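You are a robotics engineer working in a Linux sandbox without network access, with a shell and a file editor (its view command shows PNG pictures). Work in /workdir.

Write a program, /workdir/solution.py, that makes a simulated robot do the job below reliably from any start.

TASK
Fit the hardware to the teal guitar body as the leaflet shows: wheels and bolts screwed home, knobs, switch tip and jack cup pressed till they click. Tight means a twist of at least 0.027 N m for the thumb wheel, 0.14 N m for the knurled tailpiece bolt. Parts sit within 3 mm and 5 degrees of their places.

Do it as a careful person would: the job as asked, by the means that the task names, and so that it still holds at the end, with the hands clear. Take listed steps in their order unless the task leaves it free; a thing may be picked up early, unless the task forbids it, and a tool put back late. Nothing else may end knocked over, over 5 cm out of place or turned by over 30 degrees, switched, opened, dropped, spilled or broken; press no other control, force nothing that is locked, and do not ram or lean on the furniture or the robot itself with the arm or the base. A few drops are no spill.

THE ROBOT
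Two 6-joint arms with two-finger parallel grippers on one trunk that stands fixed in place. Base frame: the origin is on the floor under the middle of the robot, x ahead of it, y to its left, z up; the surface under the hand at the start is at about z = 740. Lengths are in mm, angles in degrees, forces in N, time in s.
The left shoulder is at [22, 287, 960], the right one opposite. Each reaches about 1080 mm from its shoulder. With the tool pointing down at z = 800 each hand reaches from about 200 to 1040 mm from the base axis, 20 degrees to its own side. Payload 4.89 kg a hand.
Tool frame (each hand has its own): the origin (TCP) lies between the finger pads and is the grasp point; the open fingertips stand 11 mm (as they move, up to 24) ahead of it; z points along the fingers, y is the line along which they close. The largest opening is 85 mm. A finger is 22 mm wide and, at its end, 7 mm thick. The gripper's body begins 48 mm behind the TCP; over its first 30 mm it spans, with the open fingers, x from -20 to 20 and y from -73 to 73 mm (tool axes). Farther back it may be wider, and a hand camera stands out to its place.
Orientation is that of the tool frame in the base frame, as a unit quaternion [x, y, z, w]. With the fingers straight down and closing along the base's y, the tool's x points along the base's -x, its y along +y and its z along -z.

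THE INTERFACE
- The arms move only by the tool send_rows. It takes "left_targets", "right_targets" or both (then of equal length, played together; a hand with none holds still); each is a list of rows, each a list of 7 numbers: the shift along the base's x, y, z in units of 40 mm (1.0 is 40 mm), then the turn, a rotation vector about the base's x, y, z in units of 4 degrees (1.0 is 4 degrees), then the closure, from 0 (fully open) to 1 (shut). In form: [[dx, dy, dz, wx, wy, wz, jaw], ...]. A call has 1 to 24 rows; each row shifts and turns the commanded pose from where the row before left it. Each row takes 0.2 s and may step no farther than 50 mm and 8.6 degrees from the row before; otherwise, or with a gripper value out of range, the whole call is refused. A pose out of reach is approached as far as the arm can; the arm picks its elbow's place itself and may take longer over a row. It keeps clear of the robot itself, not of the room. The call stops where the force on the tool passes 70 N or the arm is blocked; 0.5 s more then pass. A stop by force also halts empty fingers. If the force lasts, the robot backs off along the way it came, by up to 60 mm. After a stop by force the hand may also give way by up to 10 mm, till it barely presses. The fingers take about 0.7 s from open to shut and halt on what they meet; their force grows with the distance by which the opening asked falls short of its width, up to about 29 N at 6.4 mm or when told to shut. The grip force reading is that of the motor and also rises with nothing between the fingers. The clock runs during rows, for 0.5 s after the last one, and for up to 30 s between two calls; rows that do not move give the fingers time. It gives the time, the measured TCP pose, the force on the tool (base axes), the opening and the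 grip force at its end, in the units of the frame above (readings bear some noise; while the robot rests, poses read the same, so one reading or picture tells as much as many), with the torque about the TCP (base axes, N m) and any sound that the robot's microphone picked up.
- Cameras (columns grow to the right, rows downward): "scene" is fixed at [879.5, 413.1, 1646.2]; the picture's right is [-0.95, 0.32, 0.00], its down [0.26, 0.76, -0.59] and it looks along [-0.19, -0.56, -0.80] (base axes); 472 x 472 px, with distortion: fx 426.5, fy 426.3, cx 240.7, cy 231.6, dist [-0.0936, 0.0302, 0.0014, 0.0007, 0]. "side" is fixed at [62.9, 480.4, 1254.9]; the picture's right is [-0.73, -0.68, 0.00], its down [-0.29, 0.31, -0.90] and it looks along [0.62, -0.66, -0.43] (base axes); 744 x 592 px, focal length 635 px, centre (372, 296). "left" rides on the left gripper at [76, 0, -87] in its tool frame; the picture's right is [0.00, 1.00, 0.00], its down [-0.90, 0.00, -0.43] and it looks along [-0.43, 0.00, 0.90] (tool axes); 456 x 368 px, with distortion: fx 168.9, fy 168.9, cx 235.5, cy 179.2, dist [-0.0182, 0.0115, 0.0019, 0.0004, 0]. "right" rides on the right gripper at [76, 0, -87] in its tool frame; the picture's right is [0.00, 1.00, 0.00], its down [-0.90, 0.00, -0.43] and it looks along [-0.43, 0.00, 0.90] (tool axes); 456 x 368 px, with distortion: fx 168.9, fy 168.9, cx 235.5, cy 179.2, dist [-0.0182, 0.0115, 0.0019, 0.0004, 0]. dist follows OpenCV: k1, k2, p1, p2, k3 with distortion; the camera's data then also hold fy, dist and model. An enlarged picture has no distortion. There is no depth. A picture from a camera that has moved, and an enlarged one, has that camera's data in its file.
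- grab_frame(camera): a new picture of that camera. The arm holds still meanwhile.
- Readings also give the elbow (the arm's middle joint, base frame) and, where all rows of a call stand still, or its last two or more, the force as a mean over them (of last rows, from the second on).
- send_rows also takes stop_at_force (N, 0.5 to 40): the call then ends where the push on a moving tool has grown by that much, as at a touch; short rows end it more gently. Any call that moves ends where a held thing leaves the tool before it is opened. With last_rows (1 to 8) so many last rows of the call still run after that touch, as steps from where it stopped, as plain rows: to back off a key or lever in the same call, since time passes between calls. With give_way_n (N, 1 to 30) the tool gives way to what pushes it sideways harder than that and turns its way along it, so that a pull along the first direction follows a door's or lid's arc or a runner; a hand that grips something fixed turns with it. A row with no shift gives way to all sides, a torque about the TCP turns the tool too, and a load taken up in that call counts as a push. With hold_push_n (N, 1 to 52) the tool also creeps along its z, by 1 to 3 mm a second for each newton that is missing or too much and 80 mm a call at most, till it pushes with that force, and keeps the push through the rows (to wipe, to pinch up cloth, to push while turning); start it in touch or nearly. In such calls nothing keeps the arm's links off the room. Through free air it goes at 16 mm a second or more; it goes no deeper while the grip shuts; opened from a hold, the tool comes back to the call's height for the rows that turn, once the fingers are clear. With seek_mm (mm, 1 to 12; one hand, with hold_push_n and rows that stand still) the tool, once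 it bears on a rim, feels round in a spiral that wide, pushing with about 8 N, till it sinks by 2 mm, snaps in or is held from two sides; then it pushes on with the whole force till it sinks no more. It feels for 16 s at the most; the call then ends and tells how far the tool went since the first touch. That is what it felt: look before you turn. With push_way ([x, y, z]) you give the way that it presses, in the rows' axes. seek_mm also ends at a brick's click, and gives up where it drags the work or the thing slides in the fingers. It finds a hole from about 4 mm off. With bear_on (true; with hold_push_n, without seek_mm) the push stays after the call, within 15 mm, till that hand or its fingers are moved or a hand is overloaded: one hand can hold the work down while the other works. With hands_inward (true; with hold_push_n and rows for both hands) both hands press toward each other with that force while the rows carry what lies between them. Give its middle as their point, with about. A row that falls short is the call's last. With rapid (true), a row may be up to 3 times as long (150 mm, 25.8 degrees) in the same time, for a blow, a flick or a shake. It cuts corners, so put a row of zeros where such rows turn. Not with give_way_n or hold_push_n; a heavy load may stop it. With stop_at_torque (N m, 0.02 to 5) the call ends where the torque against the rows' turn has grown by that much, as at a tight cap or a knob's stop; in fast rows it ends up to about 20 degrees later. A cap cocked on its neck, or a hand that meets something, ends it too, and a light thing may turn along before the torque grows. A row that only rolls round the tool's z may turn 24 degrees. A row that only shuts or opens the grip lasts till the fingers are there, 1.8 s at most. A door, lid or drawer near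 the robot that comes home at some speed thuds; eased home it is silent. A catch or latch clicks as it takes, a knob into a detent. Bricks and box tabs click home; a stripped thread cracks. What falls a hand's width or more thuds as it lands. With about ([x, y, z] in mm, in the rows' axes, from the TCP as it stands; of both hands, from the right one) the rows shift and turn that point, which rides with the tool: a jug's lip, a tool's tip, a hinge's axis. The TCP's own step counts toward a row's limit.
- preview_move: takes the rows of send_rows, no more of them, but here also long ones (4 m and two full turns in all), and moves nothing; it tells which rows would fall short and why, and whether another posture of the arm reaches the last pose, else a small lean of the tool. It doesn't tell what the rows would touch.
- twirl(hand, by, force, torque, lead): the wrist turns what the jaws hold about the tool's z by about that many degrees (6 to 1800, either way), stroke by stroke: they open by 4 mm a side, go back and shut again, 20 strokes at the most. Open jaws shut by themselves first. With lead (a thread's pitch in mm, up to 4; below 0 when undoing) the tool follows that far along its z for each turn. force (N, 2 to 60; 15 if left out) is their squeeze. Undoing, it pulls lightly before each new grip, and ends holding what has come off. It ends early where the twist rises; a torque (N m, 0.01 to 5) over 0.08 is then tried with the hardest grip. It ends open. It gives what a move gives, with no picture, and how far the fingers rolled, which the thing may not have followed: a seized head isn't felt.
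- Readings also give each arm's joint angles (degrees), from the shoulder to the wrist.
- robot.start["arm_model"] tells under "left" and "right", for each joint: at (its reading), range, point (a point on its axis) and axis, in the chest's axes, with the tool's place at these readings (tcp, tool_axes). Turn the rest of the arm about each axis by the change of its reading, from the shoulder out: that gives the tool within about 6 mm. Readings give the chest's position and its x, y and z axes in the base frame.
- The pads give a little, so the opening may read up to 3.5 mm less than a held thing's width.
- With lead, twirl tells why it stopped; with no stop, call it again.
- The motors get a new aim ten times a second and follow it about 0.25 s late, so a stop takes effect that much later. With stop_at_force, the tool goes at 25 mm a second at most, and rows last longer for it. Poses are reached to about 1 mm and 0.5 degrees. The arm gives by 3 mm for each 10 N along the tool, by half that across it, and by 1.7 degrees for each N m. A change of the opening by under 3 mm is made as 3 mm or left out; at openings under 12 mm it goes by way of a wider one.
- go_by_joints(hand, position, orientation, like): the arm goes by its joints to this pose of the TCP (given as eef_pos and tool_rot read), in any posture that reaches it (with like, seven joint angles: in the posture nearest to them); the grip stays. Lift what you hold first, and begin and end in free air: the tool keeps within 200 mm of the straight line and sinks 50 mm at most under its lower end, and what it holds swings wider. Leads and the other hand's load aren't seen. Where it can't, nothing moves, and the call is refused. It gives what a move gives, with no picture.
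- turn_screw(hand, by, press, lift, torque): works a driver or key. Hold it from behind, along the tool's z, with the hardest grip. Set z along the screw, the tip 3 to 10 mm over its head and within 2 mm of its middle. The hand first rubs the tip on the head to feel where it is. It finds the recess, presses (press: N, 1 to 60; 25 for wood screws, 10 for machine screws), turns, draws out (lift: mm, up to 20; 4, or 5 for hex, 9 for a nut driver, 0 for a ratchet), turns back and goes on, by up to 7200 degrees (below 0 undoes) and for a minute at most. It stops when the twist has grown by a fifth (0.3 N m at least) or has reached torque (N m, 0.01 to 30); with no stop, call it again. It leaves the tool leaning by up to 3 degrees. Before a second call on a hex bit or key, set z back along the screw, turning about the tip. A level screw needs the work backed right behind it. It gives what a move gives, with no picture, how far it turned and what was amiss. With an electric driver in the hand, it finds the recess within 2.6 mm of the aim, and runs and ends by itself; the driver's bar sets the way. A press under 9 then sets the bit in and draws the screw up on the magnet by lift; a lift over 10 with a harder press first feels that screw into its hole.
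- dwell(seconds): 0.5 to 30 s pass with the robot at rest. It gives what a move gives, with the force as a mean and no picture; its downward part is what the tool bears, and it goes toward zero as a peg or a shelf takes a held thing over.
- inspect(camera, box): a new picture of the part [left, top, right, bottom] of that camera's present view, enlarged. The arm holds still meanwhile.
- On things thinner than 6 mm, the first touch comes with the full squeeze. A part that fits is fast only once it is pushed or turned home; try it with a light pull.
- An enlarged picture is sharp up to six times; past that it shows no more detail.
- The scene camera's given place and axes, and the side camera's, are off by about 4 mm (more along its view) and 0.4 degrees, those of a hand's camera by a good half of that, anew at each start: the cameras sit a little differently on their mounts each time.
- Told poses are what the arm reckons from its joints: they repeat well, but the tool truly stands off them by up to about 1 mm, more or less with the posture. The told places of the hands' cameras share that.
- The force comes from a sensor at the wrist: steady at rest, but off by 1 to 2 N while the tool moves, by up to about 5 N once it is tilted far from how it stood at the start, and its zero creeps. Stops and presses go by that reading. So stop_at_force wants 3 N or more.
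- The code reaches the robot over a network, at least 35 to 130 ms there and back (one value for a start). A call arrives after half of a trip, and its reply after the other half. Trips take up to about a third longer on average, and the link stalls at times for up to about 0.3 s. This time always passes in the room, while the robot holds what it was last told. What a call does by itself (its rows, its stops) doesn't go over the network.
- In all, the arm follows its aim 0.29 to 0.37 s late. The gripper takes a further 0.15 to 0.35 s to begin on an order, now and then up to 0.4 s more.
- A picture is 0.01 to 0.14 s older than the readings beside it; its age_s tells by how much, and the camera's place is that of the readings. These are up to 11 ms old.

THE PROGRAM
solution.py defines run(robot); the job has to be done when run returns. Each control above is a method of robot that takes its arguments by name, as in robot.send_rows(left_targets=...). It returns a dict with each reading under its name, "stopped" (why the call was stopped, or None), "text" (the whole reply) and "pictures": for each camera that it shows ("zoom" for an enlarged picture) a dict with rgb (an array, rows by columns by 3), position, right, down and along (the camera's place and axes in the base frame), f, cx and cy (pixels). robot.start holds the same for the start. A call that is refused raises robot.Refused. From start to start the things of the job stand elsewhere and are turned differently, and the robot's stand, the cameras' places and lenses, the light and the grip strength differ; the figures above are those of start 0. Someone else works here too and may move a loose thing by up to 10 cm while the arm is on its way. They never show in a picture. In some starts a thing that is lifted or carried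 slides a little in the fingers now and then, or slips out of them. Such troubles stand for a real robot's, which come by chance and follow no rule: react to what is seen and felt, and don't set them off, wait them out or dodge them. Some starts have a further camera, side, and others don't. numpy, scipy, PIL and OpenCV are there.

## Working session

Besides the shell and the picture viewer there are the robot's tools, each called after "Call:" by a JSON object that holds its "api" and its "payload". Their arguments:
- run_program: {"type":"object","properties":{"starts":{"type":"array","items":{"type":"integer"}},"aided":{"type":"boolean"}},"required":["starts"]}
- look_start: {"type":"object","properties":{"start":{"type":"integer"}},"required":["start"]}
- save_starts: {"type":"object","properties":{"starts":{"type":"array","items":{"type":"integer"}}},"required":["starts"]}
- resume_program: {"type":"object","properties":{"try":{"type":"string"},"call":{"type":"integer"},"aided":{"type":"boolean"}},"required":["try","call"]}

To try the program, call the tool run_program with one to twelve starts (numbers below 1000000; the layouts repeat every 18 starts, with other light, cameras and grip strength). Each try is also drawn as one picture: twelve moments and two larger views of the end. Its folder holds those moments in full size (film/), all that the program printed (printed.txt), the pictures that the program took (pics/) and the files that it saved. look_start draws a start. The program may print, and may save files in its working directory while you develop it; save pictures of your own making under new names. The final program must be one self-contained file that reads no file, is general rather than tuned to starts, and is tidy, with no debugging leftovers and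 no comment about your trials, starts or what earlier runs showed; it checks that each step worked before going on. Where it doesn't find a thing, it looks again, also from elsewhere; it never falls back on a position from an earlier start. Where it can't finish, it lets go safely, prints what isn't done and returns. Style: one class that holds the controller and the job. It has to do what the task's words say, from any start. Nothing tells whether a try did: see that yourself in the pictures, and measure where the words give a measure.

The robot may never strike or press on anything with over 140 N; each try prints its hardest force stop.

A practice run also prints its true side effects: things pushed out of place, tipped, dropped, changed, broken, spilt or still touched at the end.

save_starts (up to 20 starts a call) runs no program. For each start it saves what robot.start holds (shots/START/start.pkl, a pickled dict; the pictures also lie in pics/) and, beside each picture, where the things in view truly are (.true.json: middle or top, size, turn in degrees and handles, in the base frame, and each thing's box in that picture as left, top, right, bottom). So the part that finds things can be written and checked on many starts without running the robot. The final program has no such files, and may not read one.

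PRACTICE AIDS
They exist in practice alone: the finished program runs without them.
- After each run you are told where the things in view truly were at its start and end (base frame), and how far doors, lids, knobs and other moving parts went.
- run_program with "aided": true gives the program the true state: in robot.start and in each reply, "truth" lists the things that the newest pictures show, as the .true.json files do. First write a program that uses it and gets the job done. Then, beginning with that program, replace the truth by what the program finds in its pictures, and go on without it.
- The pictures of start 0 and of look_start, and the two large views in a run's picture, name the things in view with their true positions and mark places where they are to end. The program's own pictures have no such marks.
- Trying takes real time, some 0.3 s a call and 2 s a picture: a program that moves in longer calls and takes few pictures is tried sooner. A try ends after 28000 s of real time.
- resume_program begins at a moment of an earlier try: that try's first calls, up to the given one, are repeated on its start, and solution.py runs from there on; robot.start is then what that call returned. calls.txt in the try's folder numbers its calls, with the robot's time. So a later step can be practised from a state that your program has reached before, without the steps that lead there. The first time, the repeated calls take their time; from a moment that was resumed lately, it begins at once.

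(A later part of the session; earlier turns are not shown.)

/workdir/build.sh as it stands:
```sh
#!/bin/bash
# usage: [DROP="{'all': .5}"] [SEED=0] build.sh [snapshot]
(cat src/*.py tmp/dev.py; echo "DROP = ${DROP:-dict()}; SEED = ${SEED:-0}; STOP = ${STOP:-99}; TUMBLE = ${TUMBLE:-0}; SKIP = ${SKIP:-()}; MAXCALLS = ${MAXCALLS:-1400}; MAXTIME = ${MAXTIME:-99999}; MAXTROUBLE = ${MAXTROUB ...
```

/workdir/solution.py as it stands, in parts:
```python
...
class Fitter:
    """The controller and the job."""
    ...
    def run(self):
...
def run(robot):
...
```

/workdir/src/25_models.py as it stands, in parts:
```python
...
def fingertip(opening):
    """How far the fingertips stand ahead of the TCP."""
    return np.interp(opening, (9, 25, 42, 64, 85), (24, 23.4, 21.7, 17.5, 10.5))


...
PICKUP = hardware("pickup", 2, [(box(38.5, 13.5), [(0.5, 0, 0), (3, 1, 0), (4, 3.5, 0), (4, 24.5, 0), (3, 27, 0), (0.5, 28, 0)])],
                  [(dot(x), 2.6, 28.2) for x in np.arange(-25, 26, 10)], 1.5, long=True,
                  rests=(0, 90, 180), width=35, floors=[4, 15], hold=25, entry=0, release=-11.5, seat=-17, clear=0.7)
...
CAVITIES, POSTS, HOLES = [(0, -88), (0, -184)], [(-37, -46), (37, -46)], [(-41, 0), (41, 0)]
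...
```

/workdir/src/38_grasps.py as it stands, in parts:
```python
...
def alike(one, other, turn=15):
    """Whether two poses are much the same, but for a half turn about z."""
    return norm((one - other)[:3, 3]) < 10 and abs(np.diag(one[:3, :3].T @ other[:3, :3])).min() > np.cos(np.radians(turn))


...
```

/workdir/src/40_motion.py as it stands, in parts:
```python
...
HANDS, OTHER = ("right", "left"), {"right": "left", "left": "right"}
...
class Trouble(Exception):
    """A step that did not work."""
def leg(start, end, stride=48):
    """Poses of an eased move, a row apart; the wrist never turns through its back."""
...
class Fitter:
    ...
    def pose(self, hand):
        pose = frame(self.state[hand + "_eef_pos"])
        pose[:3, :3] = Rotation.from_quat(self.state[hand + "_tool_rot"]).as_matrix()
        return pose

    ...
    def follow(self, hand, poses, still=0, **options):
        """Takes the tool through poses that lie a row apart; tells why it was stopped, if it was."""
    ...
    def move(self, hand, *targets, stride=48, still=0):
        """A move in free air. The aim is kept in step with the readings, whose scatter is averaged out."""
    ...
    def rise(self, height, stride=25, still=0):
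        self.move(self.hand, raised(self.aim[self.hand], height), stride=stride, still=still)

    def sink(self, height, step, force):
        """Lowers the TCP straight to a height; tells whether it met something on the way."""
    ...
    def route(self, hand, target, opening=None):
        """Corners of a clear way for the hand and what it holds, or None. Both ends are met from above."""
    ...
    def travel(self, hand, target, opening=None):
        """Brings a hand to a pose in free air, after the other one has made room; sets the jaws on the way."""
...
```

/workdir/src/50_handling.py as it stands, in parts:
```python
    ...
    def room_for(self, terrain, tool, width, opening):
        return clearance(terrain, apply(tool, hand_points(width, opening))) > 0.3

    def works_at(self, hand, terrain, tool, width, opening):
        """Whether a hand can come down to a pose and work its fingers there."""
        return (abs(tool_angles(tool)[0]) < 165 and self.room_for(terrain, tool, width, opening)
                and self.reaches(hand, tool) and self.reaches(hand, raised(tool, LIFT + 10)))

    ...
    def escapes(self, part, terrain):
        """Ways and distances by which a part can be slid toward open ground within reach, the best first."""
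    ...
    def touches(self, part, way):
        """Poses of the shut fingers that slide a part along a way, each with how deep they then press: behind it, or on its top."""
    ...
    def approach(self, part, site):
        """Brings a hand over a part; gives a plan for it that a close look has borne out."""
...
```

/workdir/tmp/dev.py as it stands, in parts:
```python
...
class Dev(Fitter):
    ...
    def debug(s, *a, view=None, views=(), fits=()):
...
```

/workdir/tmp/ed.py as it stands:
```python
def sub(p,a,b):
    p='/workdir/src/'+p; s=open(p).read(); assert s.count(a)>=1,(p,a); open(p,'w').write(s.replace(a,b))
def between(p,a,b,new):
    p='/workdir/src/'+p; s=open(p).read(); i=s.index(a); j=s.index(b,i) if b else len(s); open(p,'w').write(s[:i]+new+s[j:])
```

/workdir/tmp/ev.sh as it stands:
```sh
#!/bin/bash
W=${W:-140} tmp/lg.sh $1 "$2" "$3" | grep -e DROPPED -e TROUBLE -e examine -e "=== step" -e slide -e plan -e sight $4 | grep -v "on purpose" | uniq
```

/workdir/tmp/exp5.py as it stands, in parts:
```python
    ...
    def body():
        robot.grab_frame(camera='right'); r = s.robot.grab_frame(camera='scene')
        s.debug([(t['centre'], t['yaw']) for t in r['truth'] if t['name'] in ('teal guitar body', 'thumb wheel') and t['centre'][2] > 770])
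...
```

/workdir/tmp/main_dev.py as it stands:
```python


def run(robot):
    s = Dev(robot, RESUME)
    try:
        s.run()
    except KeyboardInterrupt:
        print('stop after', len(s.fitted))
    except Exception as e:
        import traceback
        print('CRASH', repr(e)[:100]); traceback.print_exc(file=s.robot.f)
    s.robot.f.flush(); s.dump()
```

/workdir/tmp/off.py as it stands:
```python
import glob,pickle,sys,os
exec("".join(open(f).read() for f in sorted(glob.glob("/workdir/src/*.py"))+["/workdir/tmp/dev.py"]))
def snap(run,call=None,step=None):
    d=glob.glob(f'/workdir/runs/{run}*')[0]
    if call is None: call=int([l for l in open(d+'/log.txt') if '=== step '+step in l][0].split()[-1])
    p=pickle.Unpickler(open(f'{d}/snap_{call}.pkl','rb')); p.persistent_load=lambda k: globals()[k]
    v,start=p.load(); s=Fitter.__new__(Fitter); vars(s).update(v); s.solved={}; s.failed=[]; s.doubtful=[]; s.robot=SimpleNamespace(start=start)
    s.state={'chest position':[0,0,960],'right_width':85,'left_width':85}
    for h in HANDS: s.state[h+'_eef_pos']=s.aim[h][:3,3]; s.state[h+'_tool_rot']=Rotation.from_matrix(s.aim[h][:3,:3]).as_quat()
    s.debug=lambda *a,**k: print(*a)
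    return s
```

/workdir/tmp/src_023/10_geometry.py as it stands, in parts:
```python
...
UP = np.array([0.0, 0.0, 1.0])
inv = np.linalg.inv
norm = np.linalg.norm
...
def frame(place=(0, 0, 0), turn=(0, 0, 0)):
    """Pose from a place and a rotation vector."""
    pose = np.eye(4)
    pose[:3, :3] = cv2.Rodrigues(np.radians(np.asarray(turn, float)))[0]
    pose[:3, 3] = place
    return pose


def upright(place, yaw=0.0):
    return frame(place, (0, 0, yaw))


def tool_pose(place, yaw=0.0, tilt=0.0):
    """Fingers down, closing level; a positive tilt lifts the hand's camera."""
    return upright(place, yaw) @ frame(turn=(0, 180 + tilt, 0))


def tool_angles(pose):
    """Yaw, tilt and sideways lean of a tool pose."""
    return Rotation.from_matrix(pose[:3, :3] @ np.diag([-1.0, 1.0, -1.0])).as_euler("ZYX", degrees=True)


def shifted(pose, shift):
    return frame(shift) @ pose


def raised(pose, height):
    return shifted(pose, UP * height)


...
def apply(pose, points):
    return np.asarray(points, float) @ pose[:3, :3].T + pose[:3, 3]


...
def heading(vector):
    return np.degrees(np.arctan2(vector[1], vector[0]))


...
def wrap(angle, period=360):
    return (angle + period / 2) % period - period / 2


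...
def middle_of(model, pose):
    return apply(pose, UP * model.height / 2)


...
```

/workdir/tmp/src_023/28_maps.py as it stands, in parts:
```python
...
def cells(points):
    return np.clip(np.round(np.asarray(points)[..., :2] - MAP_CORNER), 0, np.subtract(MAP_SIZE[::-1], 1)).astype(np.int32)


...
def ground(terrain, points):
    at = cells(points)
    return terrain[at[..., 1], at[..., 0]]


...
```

```bash
cd /workdir; cat tmp/t1.py | head -20; cat > tmp/t11.py <<'E'
exec(open('/workdir/tmp/t1.py').read().split("if __name__")[0])
def trial(run,call,model,pose,at):
    s=snap(run,call); part=SimpleNamespace(model=model,pose=pose); s.loose.append(part)
    terrain, with_part = s.terrain(part), s.terrain()
    print('body',s.body[:3,3],'leaflet',s.leaflet[:3,3],heading(s.leaflet[:3,0]),'end',s.table_end)
    seen=set()
    for way,d in s.escapes(part,terrain):
        h=round(heading(way[:3,0]))
        if h in seen: continue
        seen.add(h); c=[0,0,0,0]
        for (tool,press),hand in itertools.product(s.touches(part,way),HANDS):
            path=[shifted(tool,way[:3,0]*k) for k in range(0,d+1,10)]
            a=press or s.room_for(with_part,tool,0,0)
            ok=a and all(s.works_at(hand,terrain,p,0,4) for p in path)
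            c[2*bool(press)]+=bool(a); c[2*bool(press)+1]+=bool(ok)
        print(h,d,c)
    c=cells(pose[:3,3]); im=with_part[c[1]-150:c[1]+150,c[0]-150:c[0]+150]
    return np.clip((im[::-1]-735)*4,0,255).astype(np.uint8)
a=trial('023_start107',62,PICKUP,upright((797,-203,742),77)@frame(turn=(0,4,0))@frame(turn=(0,0,0)),CAVITIES[0])
b=trial('023_start93',93,PICKUP,upright((1025,-650,740),3),CAVITIES[1])
cv2.imwrite('tmp/a.png',cv2.resize(np.hstack([a,b]),None,fx=2,fy=2))
E
time python tmp/t11.py
```

```text
exec(open('/workdir/tmp/off.py').read())
import time
def show(s,part,site):
    t=time.time(); pl=s.plan(part,site,False)
    if pl is None: print('  ',part.model.name,part.pose[:3,3],round(lean(part.pose)),'NONE',round(time.time()-t,1)); return None,None
    ih=gripped(part,pl.tool); g=s.delivery(pl.hand,s.terrain(part),SimpleNamespace(model=part.model,in_hand=ih,width=pl.width),pl.goals)
    print('  ',part.model.name,middle_of(part.model,part.pose).round(),round(lean(part.pose)),'->',pl.hand,tool_angles(pl.tool).round(),round(pl.opening),pl.final,(inv(s.body)@g)[:3,3].round(),round(lean(g)),'gap',round(apply(g,part.model.points)[:,2].min()-785,1),tool_angles(g@inv(ih)).round(),round(time.time()-t,1),'s')
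    return pl,g
def chain(s,part,site):
    for k in range(4):
        pl,g=show(s,part,site)
        if pl is None or pl.final: break
        part.pose=g
        if play(part.model,g)==FREE_PLAY:
            part.pose=shifted(resting(part.model,0 if lean(g)<60 else 90,heading(g[:3,0])),(*middle_of(part.model,g)[:2],785))
if __name__=='__main__':
  for r in ():
    s=snap(f'019_start{r}',step='switch tip'); print(r)
    chain(s,[p for p in s.loose if p.model is TIP][0],s.body@frame((*SWITCH,0)))
  for r in ('022_start87','022_start86'):
body [609.47 -73.78 785.  ] leaflet [848. -56. 740.] -6.000000000000001 end -578.0
-140 30 [0, 0, 132, 33]
-150 30 [0, 0, 132, 33]
-130 30 [0, 0, 132, 33]
-160 30 [0, 0, 132, 33]
130 30 [0, 0, 132, 33]
140 30 [0, 0, 132, 33]
120 30 [0, 0, 132, 33]
-170 30 [0, 0, 132, 33]
150 30 [0, 0, 132, 33]
180 30 [0, 0, 132, 33]
160 30 [0, 0, 132, 33]
170 30 [0, 0, 132, 33]
110 30 [0, 0, 132, 33]
-120 30 [0, 0, 132, 32]
100 30 [0, 0, 132, 35]
-110 30 [0, 0, 132, 34]
90 30 [4, 0, 132, 35]
-100 30 [6, 2, 132, 34]
80 30 [8, 2, 132, 31]
-90 30 [12, 3, 132, 26]
body [ 759.55 -173.7   785.  ] leaflet [ 988. -308.  740.] 4.0 end -678.0
150 120 [0, 0, 132, 0]
140 120 [0, 0, 132, 0]
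160 120 [0, 0, 132, 0]
170 120 [0, 0, 132, 0]
130 120 [0, 0, 132, 0]
180 120 [0, 0, 132, 0]
120 90 [0, 0, 132, 0]
110 70 [0, 0, 132, 0]
100 70 [0, 0, 132, 0]
90 60 [0, 0, 132, 0]
80 60 [0, 0, 132, 0]
-170 120 [0, 0, 132, 1]
70 60 [0, 0, 132, 0]
60 30 [0, 0, 132, 0]
50 30 [0, 0, 132, 0]
40 30 [0, 0, 132, 0]
30 30 [0, 0, 132, 0]
-160 30 [0, 0, 132, 1]
20 30 [2, 0, 132, 0]
-150 30 [2, 0, 132, 1]
10 30 [2, 0, 132, 0]
0 30 [6, 0, 132, 0]
-140 30 [4, 0, 132, 1]
-10 30 [4, 0, 132, 0]
-130 30 [2, 0, 132, 1]
-20 30 [0, 0, 132, 0]
-30 30 [2, 0, 132, 0]
-40 30 [4, 0, 132, 0]
-50 30 [2, 0, 132, 1]
real	0m12.053s
user	0m11.861s
sys	0m0.181s
```

View /workdir/tmp/a.png

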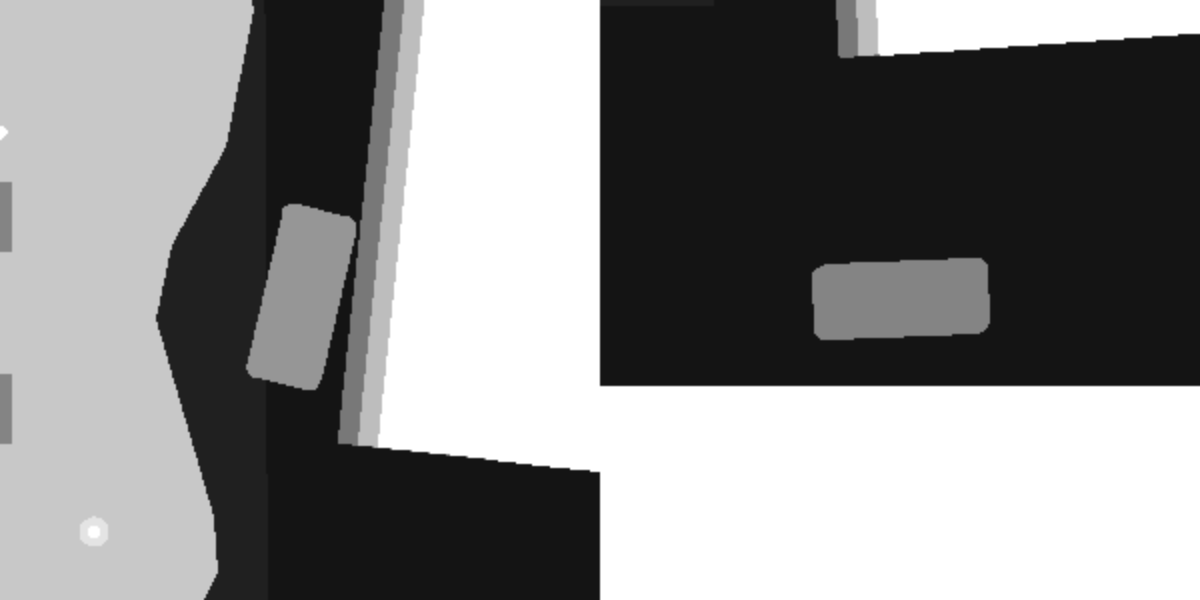

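```bash
cd /workdir; cat > tmp/e.py <<'E'
exec(open('/workdir/tmp/ed.py').read())
between('50_handling','    def escapes(','    def approach(','''    def escapes(self, part, terrain):
        """Ways in which a part can be slid toward open ground within reach, each with its distance, the best first."""
        points, middle = apply(part.pose, part.model.points), middle_of(part.model, part.pose)
        level, found = np.percentile(ground(terrain, points), 20), []
        higher = terrain > level + (4 if (ground(terrain, points) > level + 2).mean() > 0.02 else 2)
        room = np.minimum(cv2.distanceTransform((terrain < level + 6).astype(np.uint8), cv2.DIST_L2, 3), 40)

        def merit(shift):
            return ground(room, points + shift).mean() - 0.3 * max(norm((middle + shift)[:2]) - 1000, 0)

        for way in (upright(middle, yaw) for yaw in range(0, 360, 10)):
            stale, options = sum(alike(way, other, 35) and way[:3, 0] @ other[:3, 0] > 0 for other in self.failed), []
            for distance in range(10, 121, 10):
                shift = way[:3, 0] * distance
                if (ground(higher, points + shift).mean() > ground(higher, points).mean() + 0.03
                        or ground(terrain, middle + shift + way[:3, 0] * 15) < level - 4):
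                    break
                options.append((merit(shift) - merit(0) - 0.03 * distance, distance))
            gain, distance = max(options[2:], default=(-np.inf, 0))
            found += [(gain - 15 * stale, way, distance)] * int(gain > 0 and stale < 2)
        return [entry[1:] for entry in sorted(found, key=lambda entry: -entry[0])]

    def touches(self, part, way, press):
        """Poses of the shut fingers that slide a part along a way: behind it, or on its top if they are to press."""
        points = apply(inv(way) @ part.pose, part.model.points)
        point = points[abs(points[:, 1]) < 11, 0].min() - 13, 0, np.interp(0.35, (0, 1), np.sort(points[:, 2])[[0, -1]])
        yaws = heading(way[:3, 0]) + np.arange(0, 360, 90)
        if press:
            point, yaws = (0, 0, points[norm(points[:, :2], axis=1) < part.model.width * 0.6, 2].max()), np.arange(-150, 151, 15)
        for tilt, yaw in itertools.product((0, 20, -20, 40, -40, -55), sorted(wrap(yaws), key=abs)):
            yield tool_pose(apply(way, point), yaw, tilt) @ frame((11 * np.sign(tilt), 0, -fingertip(0)))

    def slide(self, part):
        """Slides a part that can't be taken toward open ground."""
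        terrain, with_part = self.terrain(part), self.terrain()
        for press, (way, distance) in itertools.product((0, 2.8), self.escapes(part, terrain)):
            for tool, hand in itertools.product(self.touches(part, way, press), HANDS):
                path = [shifted(tool, way[:3, 0] * step) for step in range(0, distance + 1, 10)]
                if ((press or self.room_for(with_part, tool, 0, 0)) and all(self.works_at(hand, terrain, pose, 0, 4) for pose in path)
                        and self.route(hand, raised(tool, 35), 0)):
                    self.debug("slide", hand, tool[:3, 3], way[:3, 0] * distance, tool_angles(tool), press)
                    self.failed.append(way)
                    self.travel(hand, raised(tool, 35), 0)
                    if self.sink(tool[2, 3] - 1.5 * press, 2.5, 3):
                        self.rise(-2.8)
                    self.follow(hand, leg(self.aim[hand], shifted(self.aim[hand], way[:3, 0] * distance), 6), stop_at_force=5 + 2 * press)
                    part.pose = shifted(part.pose, (self.aim[hand] - tool)[:3, 3])
                    return self.move(hand, shifted(self.aim[hand], way[:3, 0] * (press - 2.8) + UP * 10), stride=10)
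        raise Trouble("there is no way to take it")

''')
E
cat tmp/ed.py; python tmp/e.py; grep -n "def approach" -B3 src/50_handling.py; time python tmp/t10.py
```

```text
def sub(p,a,b):
    p='/workdir/src/'+p; s=open(p).read(); assert s.count(a)>=1,(p,a); open(p,'w').write(s.replace(a,b))
def between(p,a,b,new):
    p='/workdir/src/'+p; s=open(p).read(); i=s.index(a); j=s.index(b,i) if b else len(s); open(p,'w').write(s[:i]+new+s[j:])
135-                    return self.move(hand, shifted(self.aim[hand], way[:3, 0] * (press - 2.8) + UP * 10), stride=10)
136-        raise Trouble("there is no way to take it")
137-
138:    def approach(self, part, site):
   pickup [ 797. -202.  756.] 4 -> right [77.  4.  0.] 41 False [45. 62.  0.] 0 gap 0.0 [ 0. -0. -0.] 0.6 s
   pickup [1025. -650.  740.] 0 NONE 1.1
there is no way to take it 1.2495090961456299
   tailpiece [ 643. -189.  785.] 0 NONE 0.3
slide right [ 643. -189.  822.] [-75.18 -27.36   0.  ] [0. 0. 0.] 2.8
   t 0.15642929077148438
   tailpiece [ 568. -216.  792.] 0 -> right [0. 0. 0.] 32 True [0. 0. 0.] 0 gap 0.0 [-0. -0.  0.] 0.2 sTraceback (most recent call last):
  File "/workdir/tmp/e.py", line 2, in <module>
    between('50_handling','    def escapes(','    def approach(','''    def escapes(self, part, terrain):
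    ~~~~~~~^^^^^^^^^^^^^^^^^^^^^^^^^^^^^^^^^^^^^^^^^^^^^^^^^^^^^^^^^^^^^^^^^^^^^^^^^^^^^^^^^^^^^^^^^^^^^^
            """Ways in which a part can be slid toward open ground within reach, each with its distance, the best first."""
            ^^^^^^^^^^^^^^^^^^^^^^^^^^^^^^^^^^^^^^^^^^^^^^^^^^^^^^^^^^^^^^^^^^^^^^^^^^^^^^^^^^^^^^^^^^^^^^^^^^^^^^^^^^^^^^^
    ...<47 lines>...
    
    
    ''')
    ^^^^
  File "<string>", line 4, in between
FileNotFoundError: [Errno 2] No such file or directory: '/workdir/src/50_handling'

real	0m4.046s
user	0m4.043s
sys	0m0.163s
```

```bash
cd /workdir; sed -i "s/'50_handling'/'50_handling.py'/" tmp/e.py; python tmp/e.py; tmp/ev.sh 031 | head -30; sed -i 's/(797,-203,742)/(801,-200,742)/' tmp/t10.py; time python tmp/t10.py
```

```text
 === step pickup 0 call 62
[2] examine pickup [ 796.63 -202.84 756.3 ] 3.99 0.89 0.92 1.81
 slide right [ 796.63 -202.84 795.33] [-22.98 -19.28 0. ] [0. 0. 0.] 2.8
 TROUBLE it lies too awkwardly
 === step pickup 1 call 76
[7] examine pickup [ 796.89 -202.89 756.37] 4.02 0.92 0.95 1.88
 slide right [ 796.89 -202.89 795.43] [-19.28 22.98 0. ] [0. 0. 0.] 2.8
 TROUBLE it lies too awkwardly
 === step pickup 2 call 96
[12] examine pickup [ 797.07 -202.74 756.04] 4.06 0.91 0.94 1.87
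 slide right [ 797.07 -202.74 795.11] [-30. 0. 0.] [0. 0. 0.] 2.8
 TROUBLE it lies too awkwardly
 === step pickup 3 call 116
[17] examine pickup [ 795.86 -202.74 756.27] 4.29 0.87 0.9 1.87
 slide right [ 795.86 -202.74 795.39] [ 0. 30. 0.] [0. 0. 0.] 2.8
 TROUBLE it lies too awkwardly
   pickup [ 801. -200.  742.] 4 NONE 1.1
slide right [ 801.22 -199.04  795.36] [-25.98 -15.     0.  ] [0. 0. 0.] 2.8
   t 0.28209352493286133
   pickup [ 775. -214.  756.] 4 -> right [77.  4.  0.] 49 True [ -0. -88. -12.] 0 gap -11.5 [ 0. -0. -0.] 0.3 s
   pickup [1025. -650.  740.] 0 NONE 1.2
slide right [1015.56 -640.56  790.98] [-118.18   20.84    0.  ] [-45. -55.  -0.] 2.8
   t 0.8007998466491699
   pickup [ 907. -629.  754.] 0 -> right [-42. -45.   0.] 85 False [45. 62.  0.] 0 gap 0.0 [ -0. -45.   0.] 4.6 s
   tailpiece [ 643. -189.  785.] 0 NONE 0.4
slide right [ 580.23 -180.09  815.86] [108.33 -19.1    0.  ] [80. 20. -0.] 0
   t 0.31664395332336426
   tailpiece [ 751. -208.  792.] 0 -> right [0. 0. 0.] 32 True [0. 0. 0.] 0 gap 0.0 [-0. -0.  0.] 0.2 s
real	0m9.721s
user	0m9.669s
sys	0m0.162s
```

```bash
cd /workdir; cat > tmp/e.py <<'E'
exec(open('/workdir/tmp/ed.py').read())
f='50_handling.py'
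sub(f,'''        """Ways in which a part can be slid toward open ground within reach, each with its distance, the best first."""''','''        """Ways in which a part can be slid toward open ground within reach, each as (gain, way, distance)."""''')
sub(f,'''0.03 * distance, distance))
            gain, distance = max(options[2:], default=(-np.inf, 0))
            found += [(gain - 15 * stale, way, distance)] * int(gain > 0 and stale < 2)
        return [entry[1:] for entry in sorted(found, key=lambda entry: -entry[0])]
''','''0.05 * distance, distance))
            found += [(gain - 8 * stale, way, distance) for gain, distance in sorted(options[2:])[-1:] if gain > -8]
        return found
''')
sub(f,'''        """Slides a part that can't be taken toward open ground."""
        terrain, with_part = self.terrain(part), self.terrain()
        for press, (way, distance) in itertools.product((0, 2.8), self.escapes(part, terrain)):
''','''        """Slides a part that can't be taken toward open ground. A push is surer than a drag by its top, which the mat resists."""
        terrain, with_part = self.terrain(part), self.terrain()
        on_mat = (ground(terrain, apply(part.pose, part.model.points)) == self.mat[2, 3]).any()
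        options = itertools.product(self.escapes(part, terrain), [0] if on_mat else [0, 2.8])
        for (_, way, distance), press in sorted(options, key=lambda option: 4 * option[1] - option[0][0]):
''')
E
python tmp/e.py; time python tmp/t10.py
```

```text
   pickup [ 801. -200.  742.] 4 NONE 1.0
there is no way to take it 0.19608092308044434
   pickup [1025. -650.  740.] 0 NONE 1.2
slide right [1015.56 -640.56  790.98] [-118.18   20.84    0.  ] [-45. -55.  -0.] 2.8
   t 0.7034525871276855
   pickup [ 907. -629.  754.] 0 -> right [-42. -45.   0.] 85 False [45. 62.  0.] 0 gap 0.0 [ -0. -45.   0.] 4.8 s
   tailpiece [ 643. -189.  785.] 0 NONE 0.4
slide right [ 580.23 -180.09  815.86] [108.33 -19.1    0.  ] [80. 20. -0.] 0
   t 0.3086128234863281
   tailpiece [ 751. -208.  792.] 0 -> right [0. 0. 0.] 32 True [0. 0. 0.] 0 gap 0.0 [-0. -0.  0.] 0.2 s
real	0m9.349s
user	0m9.234s
sys	0m0.215s
```

```bash
cd /workdir; cat > tmp/t11.py <<'E'
exec(open('/workdir/tmp/t1.py').read().split("if __name__")[0])
def trial(run,call,model,pose,at):
    s=snap(run,call); part=SimpleNamespace(model=model,pose=pose); s.loose.append(part)
    terrain, with_part = s.terrain(part), s.terrain()
    for g,way,d in s.escapes(part,terrain):
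        h=round(heading(way[:3,0])); c=[0,0,0]
        for tool,hand in itertools.product(s.touches(part,way,0),HANDS):
            path=[shifted(tool,way[:3,0]*k) for k in range(0,d+1,10)]
            a=s.room_for(with_part,tool,0,0)
            ok=a and all(s.works_at(hand,terrain,p,0,4) for p in path)
            c[0]+=bool(a); c[1]+=bool(ok); c[2]+=bool(ok and s.route(hand, raised(tool, 35), 0))
        print(h,d,round(g,1),c)
for x,y in ((797,-203),(801,-200)):
  trial('023_start107',62,PICKUP,upright((x,y,742),77)@frame(turn=(0,4,0))@frame(turn=(0,0,0)),CAVITIES[0]); print()
E
time python tmp/t11.py
```

```text
80 30 -3.2 [8, 2, 2]
90 30 -0.0 [4, 0, 0]
100 30 1.9 [0, 0, 0]
110 30 3.1 [0, 0, 0]
120 30 3.7 [0, 0, 0]
130 30 3.8 [0, 0, 0]
140 30 3.7 [0, 0, 0]
150 30 3.5 [0, 0, 0]
160 30 3.3 [0, 0, 0]
170 30 3.3 [0, 0, 0]
180 30 3.4 [0, 0, 0]
-170 30 3.6 [0, 0, 0]
-160 30 3.8 [0, 0, 0]
-150 30 4.0 [0, 0, 0]
-140 30 4.1 [0, 0, 0]
-130 30 3.9 [0, 0, 0]
-120 30 2.9 [0, 0, 0]
-110 30 1.1 [0, 0, 0]
-100 30 -1.2 [6, 2, 2]
-90 30 -4.6 [12, 3, 3]

90 30 1.0 [0, 0, 0]
100 30 3.5 [0, 0, 0]
110 30 5.1 [0, 0, 0]
120 30 6.2 [0, 0, 0]
130 30 6.7 [0, 0, 0]
140 30 7.0 [0, 0, 0]
150 30 7.1 [0, 0, 0]
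160 30 7.2 [0, 0, 0]
170 30 7.3 [0, 0, 0]
180 30 7.4 [0, 0, 0]
-170 30 7.6 [0, 0, 0]
-160 30 7.7 [0, 0, 0]
-150 30 7.7 [0, 0, 0]
-140 30 7.6 [0, 0, 0]
-130 30 6.8 [0, 0, 0]
-120 30 5.1 [0, 0, 0]
-110 40 2.9 [0, 0, 0]
-100 30 -0.3 [2, 0, 0]

real	0m1.829s
user	0m1.678s
sys	0m0.136s
```

```bash
cd /workdir; cat > final.sh <<'E'
#!/bin/bash
# writes the final program to $1 (default solution.py)
out=${1:-solution.py}
(cat src/*.py | grep -v '^ *self\.debug('; printf '\n\ndef run(robot):\n    Fitter(robot).run()\n') > $out && python -m py_compile $out && wc -l $out
E
chmod +x final.sh; ./final.sh tmp/final.py; grep -n debug tmp/final.py; awk 'length > 140' tmp/final.py | wc -l; MAXTROUBLE=12 MAXCALLS=1700 ./build.sh
```

```text
1794 tmp/final.py
5
```

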